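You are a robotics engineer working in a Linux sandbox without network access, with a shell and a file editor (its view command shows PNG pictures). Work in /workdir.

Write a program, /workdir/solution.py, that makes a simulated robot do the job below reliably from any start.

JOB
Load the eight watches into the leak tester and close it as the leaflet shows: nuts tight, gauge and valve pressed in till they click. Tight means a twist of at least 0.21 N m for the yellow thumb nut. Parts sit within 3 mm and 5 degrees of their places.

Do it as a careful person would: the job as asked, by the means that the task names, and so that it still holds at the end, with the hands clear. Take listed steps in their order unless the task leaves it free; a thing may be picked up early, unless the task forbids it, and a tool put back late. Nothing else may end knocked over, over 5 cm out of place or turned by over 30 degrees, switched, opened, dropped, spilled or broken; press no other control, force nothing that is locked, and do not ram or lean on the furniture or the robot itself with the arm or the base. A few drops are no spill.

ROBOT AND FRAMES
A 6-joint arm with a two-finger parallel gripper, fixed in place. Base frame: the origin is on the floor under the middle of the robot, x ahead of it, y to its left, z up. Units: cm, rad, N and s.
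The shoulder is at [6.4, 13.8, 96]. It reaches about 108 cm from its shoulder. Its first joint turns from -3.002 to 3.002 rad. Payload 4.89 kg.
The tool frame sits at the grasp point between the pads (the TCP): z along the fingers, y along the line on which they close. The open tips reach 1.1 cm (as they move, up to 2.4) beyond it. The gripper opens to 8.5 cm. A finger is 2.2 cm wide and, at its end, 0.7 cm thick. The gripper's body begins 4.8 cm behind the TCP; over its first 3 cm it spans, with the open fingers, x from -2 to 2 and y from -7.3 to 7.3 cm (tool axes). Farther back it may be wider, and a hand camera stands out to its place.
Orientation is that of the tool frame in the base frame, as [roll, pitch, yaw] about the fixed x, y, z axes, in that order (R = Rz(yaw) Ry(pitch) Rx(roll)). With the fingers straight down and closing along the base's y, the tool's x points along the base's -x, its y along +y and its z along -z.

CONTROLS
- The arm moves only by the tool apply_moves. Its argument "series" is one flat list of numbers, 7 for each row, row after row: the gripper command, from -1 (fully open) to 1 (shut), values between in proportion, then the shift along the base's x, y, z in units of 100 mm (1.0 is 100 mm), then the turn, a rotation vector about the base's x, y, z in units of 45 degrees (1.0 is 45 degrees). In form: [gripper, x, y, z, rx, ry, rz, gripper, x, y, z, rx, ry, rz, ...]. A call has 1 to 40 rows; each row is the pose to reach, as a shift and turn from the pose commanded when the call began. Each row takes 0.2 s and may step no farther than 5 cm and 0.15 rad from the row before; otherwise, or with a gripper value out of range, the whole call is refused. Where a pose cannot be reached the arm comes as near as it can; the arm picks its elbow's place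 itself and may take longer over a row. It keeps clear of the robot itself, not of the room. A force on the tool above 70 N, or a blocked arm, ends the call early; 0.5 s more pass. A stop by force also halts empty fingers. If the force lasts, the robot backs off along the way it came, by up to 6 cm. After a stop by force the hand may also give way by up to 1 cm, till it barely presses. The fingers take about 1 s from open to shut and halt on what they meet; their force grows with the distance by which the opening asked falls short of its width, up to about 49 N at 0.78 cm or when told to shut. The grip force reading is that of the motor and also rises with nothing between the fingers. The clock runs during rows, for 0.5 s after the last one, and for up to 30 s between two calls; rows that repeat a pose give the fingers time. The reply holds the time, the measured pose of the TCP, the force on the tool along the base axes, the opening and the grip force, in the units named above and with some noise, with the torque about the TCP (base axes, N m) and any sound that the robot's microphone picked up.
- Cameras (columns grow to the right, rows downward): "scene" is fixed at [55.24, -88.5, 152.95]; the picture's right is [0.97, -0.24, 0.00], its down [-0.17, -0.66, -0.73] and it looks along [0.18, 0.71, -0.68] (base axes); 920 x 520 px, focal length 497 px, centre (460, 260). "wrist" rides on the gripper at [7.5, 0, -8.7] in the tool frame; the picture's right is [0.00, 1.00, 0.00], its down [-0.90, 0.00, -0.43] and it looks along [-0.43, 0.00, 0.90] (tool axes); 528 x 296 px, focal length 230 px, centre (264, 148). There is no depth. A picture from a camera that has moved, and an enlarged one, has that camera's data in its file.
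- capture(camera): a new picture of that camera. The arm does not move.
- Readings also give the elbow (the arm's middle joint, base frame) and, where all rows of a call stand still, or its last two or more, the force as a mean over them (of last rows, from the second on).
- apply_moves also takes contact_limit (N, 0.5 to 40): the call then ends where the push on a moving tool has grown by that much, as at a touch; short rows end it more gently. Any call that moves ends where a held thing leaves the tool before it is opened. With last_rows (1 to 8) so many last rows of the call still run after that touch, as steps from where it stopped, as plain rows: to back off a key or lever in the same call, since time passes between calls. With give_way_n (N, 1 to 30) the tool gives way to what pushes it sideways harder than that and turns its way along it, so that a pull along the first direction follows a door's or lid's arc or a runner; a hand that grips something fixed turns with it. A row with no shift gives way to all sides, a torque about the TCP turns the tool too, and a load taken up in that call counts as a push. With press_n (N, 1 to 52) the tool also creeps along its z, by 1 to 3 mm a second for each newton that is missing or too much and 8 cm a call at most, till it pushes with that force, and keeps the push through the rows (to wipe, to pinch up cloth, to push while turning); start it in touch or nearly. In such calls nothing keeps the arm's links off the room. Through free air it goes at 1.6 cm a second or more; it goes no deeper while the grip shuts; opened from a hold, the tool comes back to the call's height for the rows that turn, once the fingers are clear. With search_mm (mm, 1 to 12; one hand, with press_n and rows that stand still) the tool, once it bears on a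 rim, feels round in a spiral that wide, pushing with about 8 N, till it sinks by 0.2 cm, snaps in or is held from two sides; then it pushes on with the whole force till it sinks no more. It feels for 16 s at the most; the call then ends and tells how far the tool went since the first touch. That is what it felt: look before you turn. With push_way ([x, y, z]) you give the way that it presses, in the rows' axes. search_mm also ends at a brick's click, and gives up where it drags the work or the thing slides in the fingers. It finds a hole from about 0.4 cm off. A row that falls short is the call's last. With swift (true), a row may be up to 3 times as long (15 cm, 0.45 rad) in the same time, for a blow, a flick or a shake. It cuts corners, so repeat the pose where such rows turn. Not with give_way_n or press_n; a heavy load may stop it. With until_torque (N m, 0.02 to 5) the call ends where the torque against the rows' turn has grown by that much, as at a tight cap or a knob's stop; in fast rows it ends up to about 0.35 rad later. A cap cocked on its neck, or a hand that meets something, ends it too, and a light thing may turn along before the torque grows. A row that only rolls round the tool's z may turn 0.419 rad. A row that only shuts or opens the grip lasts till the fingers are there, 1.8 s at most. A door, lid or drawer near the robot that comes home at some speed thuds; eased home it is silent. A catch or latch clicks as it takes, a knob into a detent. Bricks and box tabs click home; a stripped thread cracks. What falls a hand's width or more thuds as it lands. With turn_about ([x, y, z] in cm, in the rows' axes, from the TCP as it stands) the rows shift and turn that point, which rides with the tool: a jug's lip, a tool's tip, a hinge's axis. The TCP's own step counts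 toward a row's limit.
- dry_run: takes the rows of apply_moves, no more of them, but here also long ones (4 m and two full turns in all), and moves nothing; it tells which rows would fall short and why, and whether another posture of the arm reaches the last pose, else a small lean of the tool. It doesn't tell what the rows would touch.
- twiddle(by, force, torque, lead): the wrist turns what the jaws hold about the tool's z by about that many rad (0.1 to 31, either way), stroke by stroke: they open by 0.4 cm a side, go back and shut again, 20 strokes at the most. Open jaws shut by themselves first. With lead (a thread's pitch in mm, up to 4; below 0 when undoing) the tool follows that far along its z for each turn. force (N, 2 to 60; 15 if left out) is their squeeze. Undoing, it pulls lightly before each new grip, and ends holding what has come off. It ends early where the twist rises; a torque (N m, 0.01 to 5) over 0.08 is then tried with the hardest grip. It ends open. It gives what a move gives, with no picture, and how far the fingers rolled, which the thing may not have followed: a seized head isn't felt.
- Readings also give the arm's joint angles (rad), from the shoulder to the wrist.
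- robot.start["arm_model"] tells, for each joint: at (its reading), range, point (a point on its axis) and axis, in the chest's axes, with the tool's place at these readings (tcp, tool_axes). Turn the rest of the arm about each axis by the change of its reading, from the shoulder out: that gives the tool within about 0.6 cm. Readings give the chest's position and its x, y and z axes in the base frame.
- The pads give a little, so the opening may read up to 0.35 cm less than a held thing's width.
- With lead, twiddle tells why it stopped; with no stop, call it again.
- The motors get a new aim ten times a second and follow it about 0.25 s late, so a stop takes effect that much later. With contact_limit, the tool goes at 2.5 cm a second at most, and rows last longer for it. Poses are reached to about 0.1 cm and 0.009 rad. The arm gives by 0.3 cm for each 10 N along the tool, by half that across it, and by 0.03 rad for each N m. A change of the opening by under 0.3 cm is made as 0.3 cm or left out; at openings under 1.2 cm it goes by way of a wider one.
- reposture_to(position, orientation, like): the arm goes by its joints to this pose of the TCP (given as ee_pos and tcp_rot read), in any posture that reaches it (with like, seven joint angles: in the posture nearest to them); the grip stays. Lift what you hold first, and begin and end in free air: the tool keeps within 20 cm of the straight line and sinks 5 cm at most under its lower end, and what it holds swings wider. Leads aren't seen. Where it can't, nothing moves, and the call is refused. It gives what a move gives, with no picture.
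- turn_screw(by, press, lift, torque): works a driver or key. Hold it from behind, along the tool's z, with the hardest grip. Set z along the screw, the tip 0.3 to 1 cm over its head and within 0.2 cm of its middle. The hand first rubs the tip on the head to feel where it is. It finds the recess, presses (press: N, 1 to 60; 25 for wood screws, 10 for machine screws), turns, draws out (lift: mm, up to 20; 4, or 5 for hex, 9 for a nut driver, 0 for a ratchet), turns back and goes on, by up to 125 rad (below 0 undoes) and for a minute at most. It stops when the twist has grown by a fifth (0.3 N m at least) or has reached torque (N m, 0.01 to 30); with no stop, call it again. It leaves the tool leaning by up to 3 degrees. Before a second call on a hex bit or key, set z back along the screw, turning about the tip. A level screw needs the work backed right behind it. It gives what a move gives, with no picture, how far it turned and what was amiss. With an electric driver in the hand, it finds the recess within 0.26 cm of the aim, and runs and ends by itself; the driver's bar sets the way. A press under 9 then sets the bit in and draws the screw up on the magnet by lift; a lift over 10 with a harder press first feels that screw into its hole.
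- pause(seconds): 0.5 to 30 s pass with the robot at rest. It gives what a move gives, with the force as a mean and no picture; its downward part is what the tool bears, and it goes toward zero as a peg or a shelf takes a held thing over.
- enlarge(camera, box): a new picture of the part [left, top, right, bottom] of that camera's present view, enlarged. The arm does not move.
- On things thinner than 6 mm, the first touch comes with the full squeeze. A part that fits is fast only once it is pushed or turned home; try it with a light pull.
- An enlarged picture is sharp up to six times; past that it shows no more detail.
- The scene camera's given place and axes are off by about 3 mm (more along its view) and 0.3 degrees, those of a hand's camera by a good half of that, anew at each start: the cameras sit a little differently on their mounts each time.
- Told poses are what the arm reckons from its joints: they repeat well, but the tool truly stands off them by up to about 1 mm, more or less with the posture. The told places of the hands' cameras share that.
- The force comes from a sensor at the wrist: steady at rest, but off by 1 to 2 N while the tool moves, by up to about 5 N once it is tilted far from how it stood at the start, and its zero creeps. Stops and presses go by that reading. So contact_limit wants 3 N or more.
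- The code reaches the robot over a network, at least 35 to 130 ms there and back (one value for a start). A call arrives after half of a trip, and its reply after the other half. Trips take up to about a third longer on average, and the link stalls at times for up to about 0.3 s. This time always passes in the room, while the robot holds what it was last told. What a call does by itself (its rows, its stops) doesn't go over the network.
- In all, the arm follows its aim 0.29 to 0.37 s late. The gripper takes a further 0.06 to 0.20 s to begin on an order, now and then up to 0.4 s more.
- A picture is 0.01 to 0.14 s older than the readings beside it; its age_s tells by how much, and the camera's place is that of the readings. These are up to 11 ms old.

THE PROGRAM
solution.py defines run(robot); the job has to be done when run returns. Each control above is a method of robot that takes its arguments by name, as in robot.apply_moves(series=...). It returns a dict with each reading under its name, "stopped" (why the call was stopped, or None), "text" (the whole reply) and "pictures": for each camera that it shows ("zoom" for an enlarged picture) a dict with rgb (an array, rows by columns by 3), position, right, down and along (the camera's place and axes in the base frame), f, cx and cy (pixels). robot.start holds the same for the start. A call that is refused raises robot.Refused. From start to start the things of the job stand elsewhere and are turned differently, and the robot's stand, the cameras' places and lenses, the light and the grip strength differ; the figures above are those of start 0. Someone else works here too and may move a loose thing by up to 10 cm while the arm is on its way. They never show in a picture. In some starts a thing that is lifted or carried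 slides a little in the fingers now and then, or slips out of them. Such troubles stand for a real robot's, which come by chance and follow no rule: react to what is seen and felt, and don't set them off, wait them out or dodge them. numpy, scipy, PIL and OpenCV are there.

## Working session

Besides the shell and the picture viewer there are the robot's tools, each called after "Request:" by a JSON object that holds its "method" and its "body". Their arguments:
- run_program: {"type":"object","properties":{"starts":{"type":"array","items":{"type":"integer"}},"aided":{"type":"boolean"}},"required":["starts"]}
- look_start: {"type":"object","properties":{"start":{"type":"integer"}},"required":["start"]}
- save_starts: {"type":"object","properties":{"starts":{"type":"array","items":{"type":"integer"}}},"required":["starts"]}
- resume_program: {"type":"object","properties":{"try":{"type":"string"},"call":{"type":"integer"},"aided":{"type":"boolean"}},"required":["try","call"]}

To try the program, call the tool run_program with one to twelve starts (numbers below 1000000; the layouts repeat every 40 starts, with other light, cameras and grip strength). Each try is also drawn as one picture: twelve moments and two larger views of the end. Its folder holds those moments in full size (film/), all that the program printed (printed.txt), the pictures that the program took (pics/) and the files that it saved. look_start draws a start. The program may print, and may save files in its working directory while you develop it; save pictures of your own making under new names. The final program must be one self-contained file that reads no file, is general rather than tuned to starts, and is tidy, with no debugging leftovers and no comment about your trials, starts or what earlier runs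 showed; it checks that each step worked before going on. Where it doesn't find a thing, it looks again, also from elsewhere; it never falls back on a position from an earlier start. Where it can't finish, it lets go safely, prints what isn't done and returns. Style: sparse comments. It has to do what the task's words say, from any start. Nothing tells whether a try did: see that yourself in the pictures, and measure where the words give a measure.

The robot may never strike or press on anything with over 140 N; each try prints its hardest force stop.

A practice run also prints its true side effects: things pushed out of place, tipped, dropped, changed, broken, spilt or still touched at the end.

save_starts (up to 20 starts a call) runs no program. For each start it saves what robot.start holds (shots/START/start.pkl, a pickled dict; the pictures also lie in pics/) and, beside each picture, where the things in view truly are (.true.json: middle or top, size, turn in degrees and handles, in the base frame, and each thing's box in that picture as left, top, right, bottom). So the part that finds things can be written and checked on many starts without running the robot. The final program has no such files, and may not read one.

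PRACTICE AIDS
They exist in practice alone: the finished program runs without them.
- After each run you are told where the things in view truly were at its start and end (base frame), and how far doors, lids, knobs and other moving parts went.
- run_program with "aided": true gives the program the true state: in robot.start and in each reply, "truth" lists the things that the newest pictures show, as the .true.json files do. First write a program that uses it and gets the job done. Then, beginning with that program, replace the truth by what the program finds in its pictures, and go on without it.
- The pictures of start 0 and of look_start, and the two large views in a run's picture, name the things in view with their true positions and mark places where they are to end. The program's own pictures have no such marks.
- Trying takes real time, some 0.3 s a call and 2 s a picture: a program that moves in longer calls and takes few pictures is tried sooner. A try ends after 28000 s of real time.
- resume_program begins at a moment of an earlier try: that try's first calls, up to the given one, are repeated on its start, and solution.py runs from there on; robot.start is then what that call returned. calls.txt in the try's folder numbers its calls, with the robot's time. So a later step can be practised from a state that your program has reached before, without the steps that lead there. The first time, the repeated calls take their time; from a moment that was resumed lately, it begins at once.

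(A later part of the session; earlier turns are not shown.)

```bash
cd /workdir && ls && ls runs | tail -20 && wc -l src/*.py
```

```text
build.py
pics
runs
shots
solution.py
src
start0
tmp
tools
034_start129
035_start129
036_start161
036_start162
036_start163
036_start165
036_start166
036_start167
036_start170
036_start171
036_start173
036_start174
036_start175
036_start176
037_start160
037_start164
037_start168
037_start169
037_start172
037_start177
    93 src/0_head.py
   340 src/1_shapes.py
   416 src/2_vision.py
   138 src/3_arm.py
   233 src/4_bench.py
   257 src/5_plan.py
   224 src/6_hand.py
   146 src/7_scout.py
   451 src/8_job.py
    97 src/9_debug.py
  2395 total
```

```bash
cd /workdir && grep -v "^  move" runs/037_start169/log.txt | cut -c1-200 | tail -80
```

```text
close watch[64.55 -72.76 73.98 y58.9 t0.0] s0.86 c1.00 n100 was [64.68 -72.82 73.99 y60.1 t0.0]
close watch[64.58 -72.78 73.96 y58.9 t0.2] s0.99 c1.00 n100 was [64.55 -72.76 73.98 y58.9 t0.0]
closed 3.28 18.2
gripped watch[64.64 -72.81 73.97 y59.1 t0.2] s0.97 c1.00 n89 free [-0.00 0.01 0.01 y0.0 t0.1] in tool [-0.07 0.04 -0.00 y-0.3 t0.3]
in hand watch[59.96 -66.00 87.32 y59.0 t0.3] s0.98 c1.00 n86 same 0.97 of 0.97 change [-0.00 0.00 0.00 y-0.1 t0.2] 
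lowered [0.02 -0.03 -0.02 y-0.2 t0.2] [0.3, 0.0, 0.9]
disc now True disc[80.98 -18.46 79.61 y-0.3 t0.1] s0.97 c1.00 n169 same 0.80 [0.05 0.02 0.01 y-0.2 t0.0]
TESTRIGHT watch[66.77 -21.51 75.08 y-27.5 t178.9] s0.70 c1.00 n135 False

plan watch[60.00 -66.00 74.00 y58.9 t0.0] s0.00 c0.00 n0 final tool [60.00 -66.00 76.47 y-121.1 t180.0] cost 0.50 0.8 goal [84.83 -18.49 79.98 y-0.1 t0.1]
close watch[59.95 -65.96 73.99 y58.4 t0.0] s0.93 c1.00 n100 was [59.97 -65.76 74.00 y59.1 t0.0]
closed 3.88 18.2
gripped watch[59.98 -65.95 73.97 y58.6 t0.0] s0.96 c1.00 n84 free [0.01 -0.00 -0.02 y-0.2 t0.2] in tool [-0.07 0.02 0.03 y-0.3 t0.5]
crown 37.3 side -1
in hand watch[80.91 -14.63 82.16 y90.0 t0.2] s0.94 c1.00 n84 same 0.93 of 0.96 change [-0.01 -0.01 -0.01 y0.1 t0.3] 
lowered [-0.03 -0.08 -0.04 y0.1 t0.2] [0.2, 0.0, 0.3]
placed watch[80.95 -14.69 79.76 y89.7 t1.7] s0.98 c0.94 n85 [-0.11 -0.01 -0.23 y-0.3 t1.8]
disc now False disc[80.96 -18.46 79.61 y-0.2 t0.1] s0.94 c1.00 n145 same 0.85 [0.03 0.02 0.02 y-0.1 t0.0]
TESTRIGHT watch[66.77 -21.51 75.08 y-27.5 t178.9] s0.70 c1.00 n135 False

plan watch[79.57 -56.03 73.99 y75.2 t0.1] s0.62 c1.00 n100 RELAY tool [79.61 -55.90 76.55 y75.2 t171.4] cost 0.59 0.8 goal [72.00 -44.00 74.00 y75.2 t0.0]
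close watch[79.61 -56.05 73.96 y75.3 t0.1] s0.91 c0.89 n100 was [79.57 -56.03 73.99 y75.2 t0.1]
close watch[79.61 -56.12 73.96 y75.4 t0.1] s0.97 c0.94 n100 was [79.61 -56.05 73.96 y75.3 t0.1]
closed 3.88 17.8
gripped watch[79.71 -56.19 73.98 y75.6 t0.2] s0.98 c1.00 n88 free [-0.01 -0.00 -0.00 y0.2 t0.5] in tool [-0.03 0.03 0.02 y-0.4 t0.3]
in hand watch[72.04 -44.00 87.37 y75.1 t0.3] s0.98 c1.00 n87 same 0.95 of 0.98 change [0.01 0.00 0.02 y-0.2 t0.6] 
lowered [0.02 -0.05 -0.04 y-0.1 t0.2] [0.9, -0.3, 0.8]
disc now True disc[80.96 -18.48 79.61 y-0.1 t0.1] s0.95 c1.00 n144 same 0.87 [0.03 0.01 0.02 y-0.1 t0.0]
TESTRIGHT watch[66.77 -21.51 75.08 y-27.5 t178.9] s0.70 c1.00 n135 False

plan watch[72.00 -44.00 74.00 y75.2 t0.0] s0.00 c0.00 n0 final tool [72.00 -44.00 76.47 y-104.8 t180.0] cost 0.63 0.8 goal [84.83 -18.49 79.98 y-0.1 t0.1]
close watch[72.00 -43.86 73.99 y75.0 t0.1] s0.96 c1.00 n100 was [71.91 -44.10 74.00 y73.7 t0.0]
closed 3.88 18.5
gripped watch[71.96 -43.86 73.97 y75.2 t0.1] s1.00 c1.00 n84 free [0.01 -0.00 -0.01 y-0.0 t0.1] in tool [-0.04 0.03 0.09 y-0.3 t0.4]
crown 40.7 side -1
in hand watch[80.92 -22.35 82.14 y-90.3 t0.9] s0.89 c1.00 n84 same 0.93 of 1.00 change [-0.06 -0.01 -0.05 y-0.3 t0.9] 
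lowered [-0.01 0.06 -0.03 y0.2 t0.1] [0.0, 0.1, 0.3]
placed watch[81.03 -22.25 79.89 y-89.1 t0.6] s0.82 c0.83 n100 [-0.13 0.10 -0.10 y1.0 t0.5]
disc now False disc[80.98 -18.36 79.61 y1.1 t0.2] s0.98 c1.00 n124 same 0.43 [0.05 0.12 0.02 y1.2 t0.0]
TESTRIGHT watch[66.77 -21.51 75.08 y-27.5 t178.9] s0.70 c1.00 n135 False
forget watch[66.77 -21.51 75.08 y-27.5 t178.9] s0.70 c1.00 n135
DRAG watch[66.77 -21.51 75.08 y-27.5 t178.9] s0.70 c1.00 n135 [2.4492936e-16 4.0000000e+00 0.0000000e+00]
SEARCH watch 1
changes []
INSPECT [ 66.7 -21.5  74.9] 2 watch[66.70 -21.50 75.08 y-29.4 t178.5] s0.84 c1.00 n134 TRUTH []
forget watch[66.70 -21.50 75.08 y-29.4 t178.5] s0.84 c1.00 n134
DRAG watch[66.70 -21.50 75.08 y-29.4 t178.5] s0.84 c1.00 n134 [-7.34788079e-16 -4.00000000e+00  0.00000000e+00]
SEARCH watch 1
changes []
INSPECT [ 66.6 -21.6  74.9] 2 watch[66.65 -21.54 75.05 y-27.2 t178.2] s0.80 c1.00 n133 TRUTH []
forget watch[66.65 -21.54 75.05 y-27.2 t178.2] s0.80 c1.00 n133
DRAG watch[66.65 -21.54 75.05 y-27.2 t178.2] s0.80 c1.00 n133 [-1.53073373  3.69551813  0.        ]
DRAG watch[66.65 -21.54 75.05 y-27.2 t178.2] s0.80 c1.00 n133 [-1.53073373 -3.69551813  0.        ]
DRAG watch[66.65 -21.54 75.05 y-27.2 t178.2] s0.80 c1.00 n133 [-3.69551813 -1.53073373  0.        ]
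DRAG watch[66.65 -21.54 75.05 y-27.2 t178.2] s0.80 c1.00 n133 [ 1.53073373 -3.69551813  0.        ]
DRAG watch[66.65 -21.54 75.05 y-27.2 t178.2] s0.80 c1.00 n133 [1.53073373 3.69551813 0.        ]
DRAG watch[66.65 -21.54 75.05 y-27.2 t178.2] s0.80 c1.00 n133 [-2.82842712  2.82842712  0.        ]
DRAG watch[66.65 -21.54 75.05 y-27.2 t178.2] s0.80 c1.00 n133 [-4.0000000e+00  4.8985872e-16  0.0000000e+00]
DRAG watch[66.65 -21.54 75.05 y-27.2 t178.2] s0.80 c1.00 n133 [-2.82842712 -2.82842712  0.        ]
DRAG watch[66.65 -21.54 75.05 y-27.2 t178.2] s0.80 c1.00 n133 [-3.69551813  1.53073373  0.        ]
DRAG watch[66.65 -21.54 75.05 y-27.2 t178.2] s0.80 c1.00 n133 [4. 0. 0.]
DRAG watch[66.65 -21.54 75.05 y-27.2 t178.2] s0.80 c1.00 n133 [ 2.82842712 -2.82842712  0.        ]
DRAG watch[66.65 -21.54 75.05 y-27.2 t178.2] s0.80 c1.00 n133 [2.82842712 2.82842712 0.        ]
DRAG watch[66.65 -21.54 75.05 y-27.2 t178.2] s0.80 c1.00 n133 [ 3.69551813 -1.53073373  0.        ]
DRAG watch[66.65 -21.54 75.05 y-27.2 t178.2] s0.80 c1.00 n133 [3.69551813 1.53073373 0.        ]
Traceback (most recent call last):
  File "solution.py", line 2307, in run
    step()
    ~~~~^^
  File "solution.py", line 2236, in load_watches
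    self.fill(self.pockets)
    ~~~~~~~~~^^^^^^^^^^^^^^
  File "solution.py", line 2060, in fill
    plan = self.choose(seat.kind, seat.vacant(bench))
  File "solution.py", line 2462, in test_choose
    return _choose(self, kind, goals)
  File "solution.py", line 1926, in choose
    raise Trouble("no %s could be found or reached" % kind)
<run_path>.Trouble: no watch could be found or reached
```

```bash
cd /workdir && cat src/0_head.py src/8_job.py
```

```text
"""Loads eight watches into the leak tester and closes it. Units: cm, rad, N."""
from collections import Counter
from contextlib import suppress
from functools import lru_cache
from itertools import chain, islice, product

import cv2
import numpy as np
from scipy.spatial import cKDTree
from scipy.spatial.transform import Rotation

PI = np.pi
UP = np.array([0.0, 0.0, 1.0])
HALF_TURN = np.diag([-1.0, -1.0, 1.0, 1.0])
BENCH = 74.0


class Trouble(Exception):
    """A step that cannot be finished."""


class Setback(Trouble):
    """A mishap after which a step may be tried again."""


class Slipped(Trouble):
    """The held part has left the fingers."""


def unit(v):
    v = np.asarray(v, float)
    return v / (np.linalg.norm(v, axis=-1, keepdims=True) + 1e-12)


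def wrap(angle, period=2 * PI):
    return (angle + period / 2) % period - period / 2


def heading(angle):
    return np.stack([np.cos(angle), np.sin(angle), 0 * angle], -1)


def bearing(v):
    return np.arctan2(v[1], v[0])


def turned(rotvec):
    return Rotation.from_rotvec(rotvec).as_matrix()


def rotvec(R):
    return Rotation.from_matrix(R).as_rotvec()


def frame(p=(0, 0, 0), R=None, yaw=0.0):
    T = np.eye(4)
    T[:3, :3] = turned(UP * yaw) if R is None else R
    T[:3, 3] = p
    return T


def inverse(T):
    return frame(-T[:3, :3].T @ T[:3, 3], T[:3, :3].T)


def carry(T, points):
    return np.asarray(points, float) @ T[:3, :3].T + T[:3, 3]


def shifted(T, step):
    return frame(T[:3, 3] + step, T[:3, :3])


def about(pivot, turn):
    R = turned(turn)
    return frame(pivot - R @ pivot, R)


def yaw_of(T):
    return bearing(T[:3, 0])


def tilt_of(T):
    return np.arccos(np.clip(T[2, 2], -1, 1))


def apart(A, B):
    return np.linalg.norm(A[:2, 3] - B[:2, 3])


def pointing(yaw, lean=0.0):
    """Fingers down and leaning toward yaw, with the camera behind them."""
    return turned(UP * yaw) @ turned([0, -lean, 0]) @ np.diag([-1.0, 1.0, -1.0])
LID_SEAT, THREAD_START, NUT_SEAT = 8.6, 10.66, 9.9
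PITCH, TIGHT = 1.25, 0.32
# The turns that a disc's play on the post allows.
PLAY = np.linspace(-0.15, 0.15, 7)
# The push that the pads can pass on without sliding.
GRIP_PUSH = 28.0
# The height at which a part has arrived when it touches, if not nearly none.
ARRIVED = {"ring": 1.25, "valve": 0.8, "gauge": 0.6, "lid": 0.17, "watch": 0.32}


class Seat:
    """A kind of part, the poses in which it may end, and the height at which it meets its guide."""

    def __init__(self, kind, goals, entry):
        self.kind, self.goals, self.entry = kind, goals, entry

    def vacant(self, bench):
        taken = [T[:3, 3] for kind, T in bench.fitted if kind == self.kind]
        return [goal for goal in self.goals if all(np.linalg.norm(goal[:3, 3] - p) > 1.5 for p in taken)]

    def goal_of(self, T):
        """The goal in which a part with a pose sits, or None."""
        shape, nut = SHAPES[self.kind], self.kind == "nut"
        tilt, high = (0.07, 0.14) if self.kind == "watch" else (min(0.25 / shape.radius + 0.01, 0.1), 0.3)
        for goal in self.goals:
            off = inverse(goal) @ T
            square = shape.period is None or nut or abs(wrap(yaw_of(off), shape.period)) < 0.1
            down = tilt_of(off) < tilt and (-1.1 if nut else -0.4) < off[2, 3] < high
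            if square and down and np.linalg.norm(off[:2, 3]) < 0.3:
                return goal
        return None


class Job:
    def __init__(self, robot):
        self.robot, self.hand = robot, Hand(robot)
        self.arm, self.scout = self.hand.arm, Scout(self.hand)
        self.bench, self.planner, self.pockets = None, None, None
        self.done, self.doubted, self.drags = [], [], 0

    def begin(self):
        if self.bench: return  #DBG
        self.scout.find_tester()
        self.bench, self.planner = self.scout.bench, Planner(self.arm, self.scout.bench)
        self.scout.survey()

    def choose(self, kind, goals):
        bench, planner = self.bench, self.planner
        while True:
            parts = bench.fallen or bench.all_of(kind)
            straight = filter(None, (planner.direct(part, goals) for part in parts if part.kind == kind))
            straight = sorted(straight, key=lambda plan: plan.cost - 2 * plan.part.rank)
            aside = (planner.indirect(part, goals if part.kind == kind else None) for part in parts)
            making_room = (planner.indirect(other, None) for part in parts for other in bench.neighbours(part))
            hides_watches = bench.fallen and self.pockets and kind in LARGE
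            plan = next(filter(None, chain(aside if hides_watches else [], straight, aside, making_room)), None)
            if plan:
                return plan
            if any(part.barred for part in parts):
                for part in parts:
                    part.barred = []
            elif not self.scout.finds_more(kind) and not any(map(self.drag, parts)):
                raise Trouble("no %s could be found or reached" % kind)

    def drag(self, part):
        """Draws a small part that no grip can take out of its corner, with the shut fingers on its top."""
        bench, shape = self.bench, SHAPES[part.kind]
        if part.kind in LARGE or part not in bench.sure or self.drags >= 8:
            return False
        heights, points = carry(part.pose, shape.cloud)[:, 2], bench.obstacles(part.middle, bench.things(part))
        beside = points[(points[:, 2] > heights.min() + 0.4) & (points[:, 2] < heights.max()), :2] - part.middle[:2]

        def hindrance(stroke):
            gaps = np.linalg.norm(beside - np.linspace(stroke[:2] / 4, stroke[:2], 4)[:, None], axis=2)
            return np.maximum(shape.radius + 0.3 - gaps, 0).sum() + 0.01 * stroke @ unit(part.middle - self.arm.hip)

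        strokes = [s for s in 4.0 * heading(np.arange(16) * PI / 8) if bench.inland(part.middle + s) > 4.0]
        top = np.append(part.middle[:2], heights.max() - 0.9)
        poses = [pinch(top, k * PI / 6, lean, 0.0) for lean in LEANS for k in range(12)]
        bench.forget(part)
        for stroke in sorted(strokes, key=hindrance)[self.drags % 3:]:
            log("DRAG", part, stroke)  #DBG
            if self.hand.push_at(poses, 0.3, 8.0, stroke):
                self.drags += 1
                self.scout.search(part.kind)
                return True
        bench.loose.append(part)
        return False

    def reach_for(self, plan):
        """Brings the open fingers just over a part and measures it; False if things are not as planned."""
        hand, arm, bench, part, grip = self.hand, self.arm, self.bench, plan.part, plan.grip
        planned = part.pose
        hand.travel(arm.within(hand.raised(grip.before(part, 3.5))))
        arm.open(grip.width + 2 * plan.gap)
        view = hand.look()
        keep("wide", [view], part.kind, part.pose)  #DBG
        bench.add_mat(view)
        bench.update(view)
        if part in bench.loose and (part.rank < 1.0 or part.kind in LYING) and not part.inspected:
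            if not bench.examine(part, [hand.look(part.middle, SHAPES[part.kind].radius + 2.5)], True):
                return self.doubt(part, grip)
        if part not in bench.loose or displacement(part.kind, planned, part.pose) > 1.0:
            log("not as planned", part, part in bench.loose)  #DBG
            return False
        points, pick = bench.obstacles(part.middle, bench.things(part)), part.pose @ grip.tool
        cramped = room(pick, grip.width, plan.gap, points, bench.z - 0.1) < 0.1
        if cramped or hand.go(grip.before(part, 3.5), contact_limit=6.0):
            log("BARRED on the way")  #DBG
            part.barred.append(grip)
            return False
        if not bench.examine(part, hand.views_of(part.kind, part.pose)):
            return self.doubt(part, grip)
        return displacement(part.kind, planned, part.pose) < 1.5

    def doubt(self, part, grip):
        """Looks afresh for a part that is not as the map had it; if that recurs, from other sides."""
        log("DOUBT", part)  #DBG
        bench, kind = self.bench, part.kind
        times = len(overlapping(kind, part.middle, self.doubted))
        self.doubted.append(part)
        self.hand.withdraw()
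        if times % 2 == 0:
            self.scout.look_at(part.middle, 36, bearing(part.middle - self.arm.hip))
        if bench.lacking(kind) > 0 and not overlapping(kind, part.middle, bench.sure):
            self.scout.inspect(kind, [part.middle], 0.4 * times, [part.pose])
        for again in overlapping(kind, part.middle, bench.all_of(kind)) if times > 1 else []:
            again.barred = part.barred + [grip]
        return False

    def take(self, plan):
        hand, arm, bench, part, grip = self.hand, self.arm, self.bench, plan.part, plan.grip
        if not self.reach_for(plan):
            return False
        pick = part.pose @ grip.tool
        hand.go(grip.before(part, 3.0), rest=0)
        blocked = hand.go(pick, pace=0.5, contact_limit=5.0)
        if blocked and arm.pose[2, 3] < pick[2, 3] + 0.25:
            blocked = hand.go(above(arm.aim, 0.12))
        if blocked or not hand.close_on(part, grip, plan.final):
            log("BARRED", blocked, arm.pose[2, 3] - pick[2, 3], arm.width)  #DBG
            arm.open(grip.width + 2 * plan.gap)
            hand.go(grip.before(part, 3.0))
            part.barred.append(grip)
            return False
        on_stand = part.kind == "ring" and part.pose[2, 3] > bench.z + 0.6 and not bench.on_tester(part.middle, 6.0)
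        if on_stand and not bench.fixed:
            bench.fixed.append(("stand", frame([*part.pose[:2, 3], bench.z])))
        return True

    def lay_down(self, goal=None):
        """Sets the load on a free spot of the mat, else back where it lay; returns its pose there."""
        hand, bench, kind = self.hand, self.bench, self.hand.held.kind
        for _ in range(5):
            if goal is None:
                poses = (self.planner.free_poses(Fit(*hand.load[0]), hand.held.grip, tilt)
                         for tilt in RESTS.get(kind, (0.0,)))
                goal = next(chain.from_iterable(poses), hand.held.origin)
            if goal is None:
                break
            hand.travel(self.arm.within(hand.raised(hand.holding_at(goal))))
            bench.update(hand.look(), hand.load)
            hand.has_slid()
            part = Fit(kind, goal, rank=1.2)
            if goal is hand.held.origin or self.planner.clear_for(part, hand.held.grip):
                hand.travel(hand.holding_at(goal, 2.5))
                if hand.lower(goal, 2.0, 4.0) < 0.7:
                    hand.let_go(0.5)
                    hand.withdraw()
                    bench.last_seen[kind] = part.middle
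                    if tilt_of(goal) < 0.1:
                        bench.loose.append(part)
                    return goal
                bench.fixed.append(("block", frame([*goal[:2, 3], bench.z])))
            goal = None
        raise Trouble("there was no room to set the %s down" % kind)

    def fill(self, seat):
        """Fits parts till a seat is full, starting afresh whenever something goes amiss."""
        hand, bench, lost, tries = self.hand, self.bench, None, Counter()
        while seat.vacant(bench):
            tries[len(bench.fitted)] += 1
            if tries[len(bench.fitted)] > 24:
                raise Trouble("the %s could not be fitted" % seat.kind)
            try:
                if hand.held:
                    self.lay_down()
                if lost:
                    self.scout.search(lost)
                    lost = None
                if self.pockets and self.pockets.vacant(bench):
                    self.follow_disc(self.scout.upset or tries[len(bench.fitted)] > 1)
                if self.scout.upset and not bench.fallen:
                    self.restore_watches()
                if self.accept_fallen(seat) or not seat.vacant(bench):
                    continue
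                plan = self.choose(seat.kind, seat.vacant(bench))
                log("\nplan", plan.part, "final" if plan.final else "RELAY", "tool", show(plan.part.pose @ plan.grip.tool), "cost %.2f" % plan.cost, plan.gap, "goal", show(plan.goal))  #DBG
                if not self.take(plan):
                    continue
                if not plan.final:
                    lost = plan.part.kind if tilt_of(self.lay_down(plan.goal)) > 0.1 else None
                    continue
                goal = self.insert(seat)
                if goal is not None and not self.confirm(seat, goal):
                    lost = seat.kind
            except Slipped:
                lost, T = hand.load[0]
                log("SLIPPED", lost, show(T), self.arm.state["time"], self.arm.width, self.arm.state["grasp_force"], extra(self.arm.state))  #DBG
                hand.held, bench.last_seen[lost] = None, SHAPES[lost].middle(T)
                print(f"A {lost} slipped out of the fingers.")
            except Setback:
                log("SETBACK")  #DBG
                continue

    def follow_disc(self, afresh):
        """A knock can turn the uppermost disc on its post, and the pockets with it."""
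        bench, views = self.bench, [self.scout.top_view() if afresh else self.scout.reference]
        k = max(k for k, (kind, _) in enumerate(bench.fitted) if kind == "disc")
        was, others = bench.fitted[k][1], bench.tester[:1] + bench.fitted[k + 1:] + bench.known
        fits = [settle(views, "disc", was @ frame(yaw=turn), others, 0.2) for turn in PLAY]
        fit, same = max(fits, key=lambda fit: fit.support), judge(views, "disc", was, others)
        move = about(was[:3, 3], UP * yaw_of(inverse(was) @ fit.pose))
        log("disc now", afresh, fit, "same %.2f" % same.support, show(inverse(was) @ fit.pose))  #DBG
        if fit.support > max(0.5, same.support + 0.05) and fit.seen > 100 and abs(yaw_of(move)) > 0.02:
            bench.fitted[k:] = [(kind, move @ T if kind in ("disc", "watch") else T) for kind, T in bench.fitted[k:]]
            self.pockets.goals = [move @ T for T in self.pockets.goals]

    def restore_watches(self):
        """Looks at each uncovered watch after a fall, and puts back any that was knocked out of its pocket."""
        bench, missing = self.bench, False
        for thing in [thing for thing in bench.fitted if thing[0] == "watch"] if self.pockets else []:
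            if self.pockets.goal_of(thing[1]) is not None:
                play = [about(bench.base[:3, 3], UP * turn) @ thing[1] for turn in PLAY]
                self.hand.face(thing[1][:3, 3], 20, yaw_of(bench.base) - 1.5)
                bench.fitted = [other for other in bench.fitted if other is not thing]
                missing |= not self.confirm(Seat("watch", play, 0.5), thing[1])
        if missing:
            self.scout.search("watch")
        self.scout.upset = False
        self.scout.record()
        if self.pockets:
            self.fill(self.pockets)

    def accept_fallen(self, seat):
        """Leaves a part that needs no more than to lie in its seat where it has fallen into it."""
        for part in self.bench.all_of(seat.kind) if seat.kind in LARGE + ("spacer",) else []:
            goal = seat.goal_of(part.pose)
            if goal is not None:
                self.bench.loose.remove(part)
                self.confirm(seat, goal)
                return True
        return False

    def insert(self, seat):
        """Brings the load into its seat and lets go; returns its pose there, or None if it did not go in."""
        hand, kind = self.hand, seat.kind
        for attempt in range(5):
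            goal = self.planner.best_goal(kind, hand.held.grip, seat.vacant(self.bench), self.bench.things())[1]
            if goal is None:
                return None
            aimed = self.planner.leaned(goal, hand.held.grip)
            hover = max(seat.entry + 0.8, 2.2)
            hand.travel(hand.holding_at(aimed, hover))
            if hand.has_slid():
                continue
            arrived = ARRIVED.get(kind, 0.25)
            left = hand.lower(aimed, seat.entry + 0.4)
            if arrived < left < seat.entry + 0.3 and (attempt or kind == "lid"):
                hand.press(10.0, search_mm=3.0)
                left = hand.height_over(aimed)
                log("FELT", left, show(inverse(aimed) @ hand.load[0][1]))  #DBG
            if left <= arrived:
                self.fasten(kind, aimed)
                if hand.held:
                    hand.let_go()
                hand.withdraw(goal[2, 3] + SHAPES[kind].height + 1.0)
                return goal
            log("STUCK", kind, left)  #DBG
            hand.go(hand.holding_at(aimed, hover), pace=1.0)
        self.lay_down()
        self.scout.check_seat(goal[:3, 3])
        return None

    def fasten(self, kind, goal):
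        hand = self.hand
        if kind == "barrel":
            for _ in range(5):
                if apart(hand.load[0][1], goal) > 0.045:
                    hand.lower(goal, 0.4)
        if kind == "nut":
            hand.held = None
            self.turn_nut(33.0, 0.07, 3)
        if kind in ("valve", "gauge"):
            self.arm.heard = ""
            hand.press(GRIP_PUSH, 15)

    def turn_nut(self, angle, torque, stops=1):
        """Screws the nut between the fingers down; tells whether that ended at the torque."""
        if FAST: self.arm.open(3.9); return True  #DBG
        reached = False
        while angle > 0.5 and stops:
            state = self.robot.twiddle(by=min(angle, 17.0), force=15.0, torque=torque, lead=PITCH)
            log("twiddle", state["ee_pos"], state["fingers rolled"], state["stopped"], extra(state))  #DBG
            self.arm.state = state
            self.arm.aim = self.arm.pose
            reached = "twist" in (state["stopped"] or "")
            angle -= max(abs(state["fingers rolled"]), 2.0)
            stops -= bool(state["stopped"])
        self.arm.open(3.9)
        return reached

    def bed_ring(self, ring, goal):
        """Presses the ring down on the side where it hangs on the boss."""
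        sides = product(bearing(-ring[:3, 2]) + np.array([0.0, 0.25, -0.25, 0.5, -0.5]), (PI / 2, -PI / 2))
        poses = [pinch(goal[:3, 3] + heading(a) * 8.1 + UP * 0.3, a + turn, 0.0, 0.0) for a, turn in sides]
        self.hand.push_at(poses, 0.12)

    def push_home(self, fit, goal):
        """Presses on the top of a valve or gauge that stands in its port till it clicks; returns its new fit."""
        kind, top = fit.kind, goal[:3, 3] + UP * (SHAPES[fit.kind].height - 0.4)
        for force in (42.0, 52.0, 52.0):
            if not self.arm.latched and fit.merit > 0.5 and apart(fit.pose, goal) < 0.4:
                poses = [pinch(top, k * PI / 6, lean, 0.0) for lean in LEANS[:3] for k in range(12)]
                self.hand.push_at(sorted(poses, key=lambda T: self.planner.roll_cost(T) - tilt_of(T)), 0.6, force)
                fit = placed(self.hand.views_of(kind, goal), kind, goal, self.bench.tester)
                log("PUSHED", force, self.arm.heard, fit, show(inverse(goal) @ fit.pose))  #DBG
        return fit

    def confirm(self, seat, goal):
        """Checks in pictures that a part sits in its place, else maps it as loose; False if it is not to be seen."""
        hand, bench, kind = self.hand, self.bench, seat.kind
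        seated = shifted(goal, UP * (NUT_SEAT + 0.1 - THREAD_START)) if kind == "nut" else goal
        if FAST: seated = goal  #DBG
        views = hand.views_of(kind, seated)
        fit = placed(views, kind, seated, bench.tester)
        log("placed", fit, show(inverse(seated) @ fit.pose))  #DBG
        keep("placed", views, kind, seated)  #DBG
        if kind == "ring" and seat.goal_of(fit.pose) is None and apart(fit.pose, goal) < 0.4:
            self.bed_ring(fit.pose, goal)
        if kind in ("valve", "gauge"):
            fit = self.push_home(fit, goal)
        if fit.merit < 0.5 or seat.goal_of(fit.pose) is None:
            bench.last_seen[kind] = SHAPES[kind].middle(seated)
            fit = self.scout.measure(kind, [bench.last_seen[kind]], hints=[seated, fit.pose])
            if fit is None:
                return False
            if seat.goal_of(fit.pose) is None:
                bench.enter(fit)
                return True
        if kind in ("valve", "gauge") and not self.arm.latched:
            raise Trouble("the %s did not click" % kind)
        if kind == "disc":
            seated = goal @ frame(yaw=wrap(yaw_of(fit.pose) - yaw_of(goal), PI / 2))
            seated = settle(views, kind, seated, bench.tester, 0.1).pose
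        bench.fitted.append((kind, shifted(seated, UP * (fit.pose[2, 3] - seated[2, 3])) if kind == "nut" else seated))
        if kind in ("disc", "lid"):
            self.pockets = None
        if not self.scout.upset:
            self.scout.record()
        return True

    def around(self, z, count, spot=(0, 0)):
        return [self.bench.base @ frame((spot[0], spot[1], z), yaw=k * 2 * PI / count) for k in range(count)]

    def fit_part(self, kind, z, top, count=24, spot=(0, 0)):
        self.fill(Seat(kind, self.around(z, count, spot), top - z))

    def load_watches(self):
        disc = [T for kind, T in self.bench.fitted if kind == "disc"][-1]
        goals = [disc @ frame(heading(a) * POCKET + UP * DISC_PLATE, yaw=a) for a in np.arange(4) * PI / 2]
        self.pockets = Seat("watch", goals, 0.5)
        self.fill(self.pockets)

    def fit_nuts(self):
        """Runs all nuts down before any is tightened, so that the lid stays level."""
        for stud in STUDS:
            self.fit_part("nut", THREAD_START, STUD_TOP, 14, stud)
        for _ in range(2):
            for k in sorted(range(-3, 0), key=lambda k: -self.bench.fitted[k][1][2, 3]):
                self.tighten(k)
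        self.scout.record()

    def tighten(self, index):
        """Turns a fitted nut till the twist is reached, and sees that it then bears on the lid."""
        hand, bench, grip = self.hand, self.bench, grips("nut", np.eye(4), True)[0]
        for _ in range(3):
            nut = bench.fitted[index][1]
            goals = [nut @ frame(yaw=a) for a in np.arange(14) * PI / 7]
            goal = self.planner.best_goal("nut", grip, goals, [("base", bench.base)])[1]
            if goal is None:
                break
            pick = self.planner.leaned(goal, grip) @ grip.tool
            self.arm.open(4.2)
            hand.travel(shifted(pick, UP * 2.8))
            if FAST: return  #DBG
            hand.go(pick, pace=0.5, contact_limit=5.0)
            tight = self.turn_nut(34.0, TIGHT)
            hand.withdraw()
            seated = shifted(nut, UP * (bench.z + NUT_SEAT - nut[2, 3]))
            fit = placed(hand.views_of("nut", seated), "nut", seated, bench.tester[:-3])
            log("tightened", tight, fit, show(inverse(seated) @ fit.pose))  #DBG
            bench.fitted[index] = "nut", shifted(nut, UP * (fit.pose[2, 3] - nut[2, 3]))
            if tight and fit.merit > 0.5 and fit.pose[2, 3] < seated[2, 3] + 0.3:
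                return
        raise Trouble("a nut did not get tight")

    def steps(self):
        return [("ring", lambda: self.fit_part("ring", PLATE_TOP, BOSS_TOP + 0.2)),
                ("lower disc", lambda: self.fit_part("disc", BOSS_TOP, POST_TOP, 4)),
                ("lower watches", self.load_watches),
                ("lower spacer", lambda: self.fit_part("spacer", 4.4, POST_TOP)),
                ("upper disc", lambda: self.fit_part("disc", 5.6, POST_TOP, 4)),
                ("upper watches", self.load_watches),
                ("upper spacer", lambda: self.fit_part("spacer", 7.2, POST_TOP)),
                ("barrel", lambda: self.fit_part("barrel", 2.1, STUD_TOP)),
                ("lid", lambda: self.fit_part("lid", LID_SEAT, STUD_TOP - 0.4, 3)),
                ("nuts", self.fit_nuts),
                ("valve", lambda: self.fit_part("valve", PORT[2] - 1.0, PORT[2], 24, PORT)),
                ("gauge", lambda: self.fit_part("gauge", LID_SEAT + 2.5, LID_SEAT + 3.5))]

    def finish(self):
        hand, arm = self.hand, self.arm
        if hand.held:
            with suppress(Exception):
                self.lay_down()
        if hand.held and not arm.empty:
            arm.move(shifted(arm.aim, UP * (self.bench.z - arm.aim[2, 3])), pace=0.5, contact_limit=4.0)
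        hand.held = None
        arm.open(arm.width + 0.8)
        if self.bench:
            hand.withdraw()


def run(robot):
    robot = Counted(robot)  #DBG
    job = Job(robot)
    job = resumed(robot) or job  #DBG
    try:
        job.begin()
        for name, step in job.steps():
            if name in job.done: continue  #DBG
            checkpoint(job, name)  #DBG
            step()
            job.done.append(name)
    except Exception as trouble:
        import traceback; log(traceback.format_exc())  #DBG
        left = ", ".join(name for name, _ in job.steps() if name not in job.done)
        print(f"Stopped: {trouble}. Not done: {left}.")
    with suppress(Trouble, robot.Refused):
        job.finish()
```

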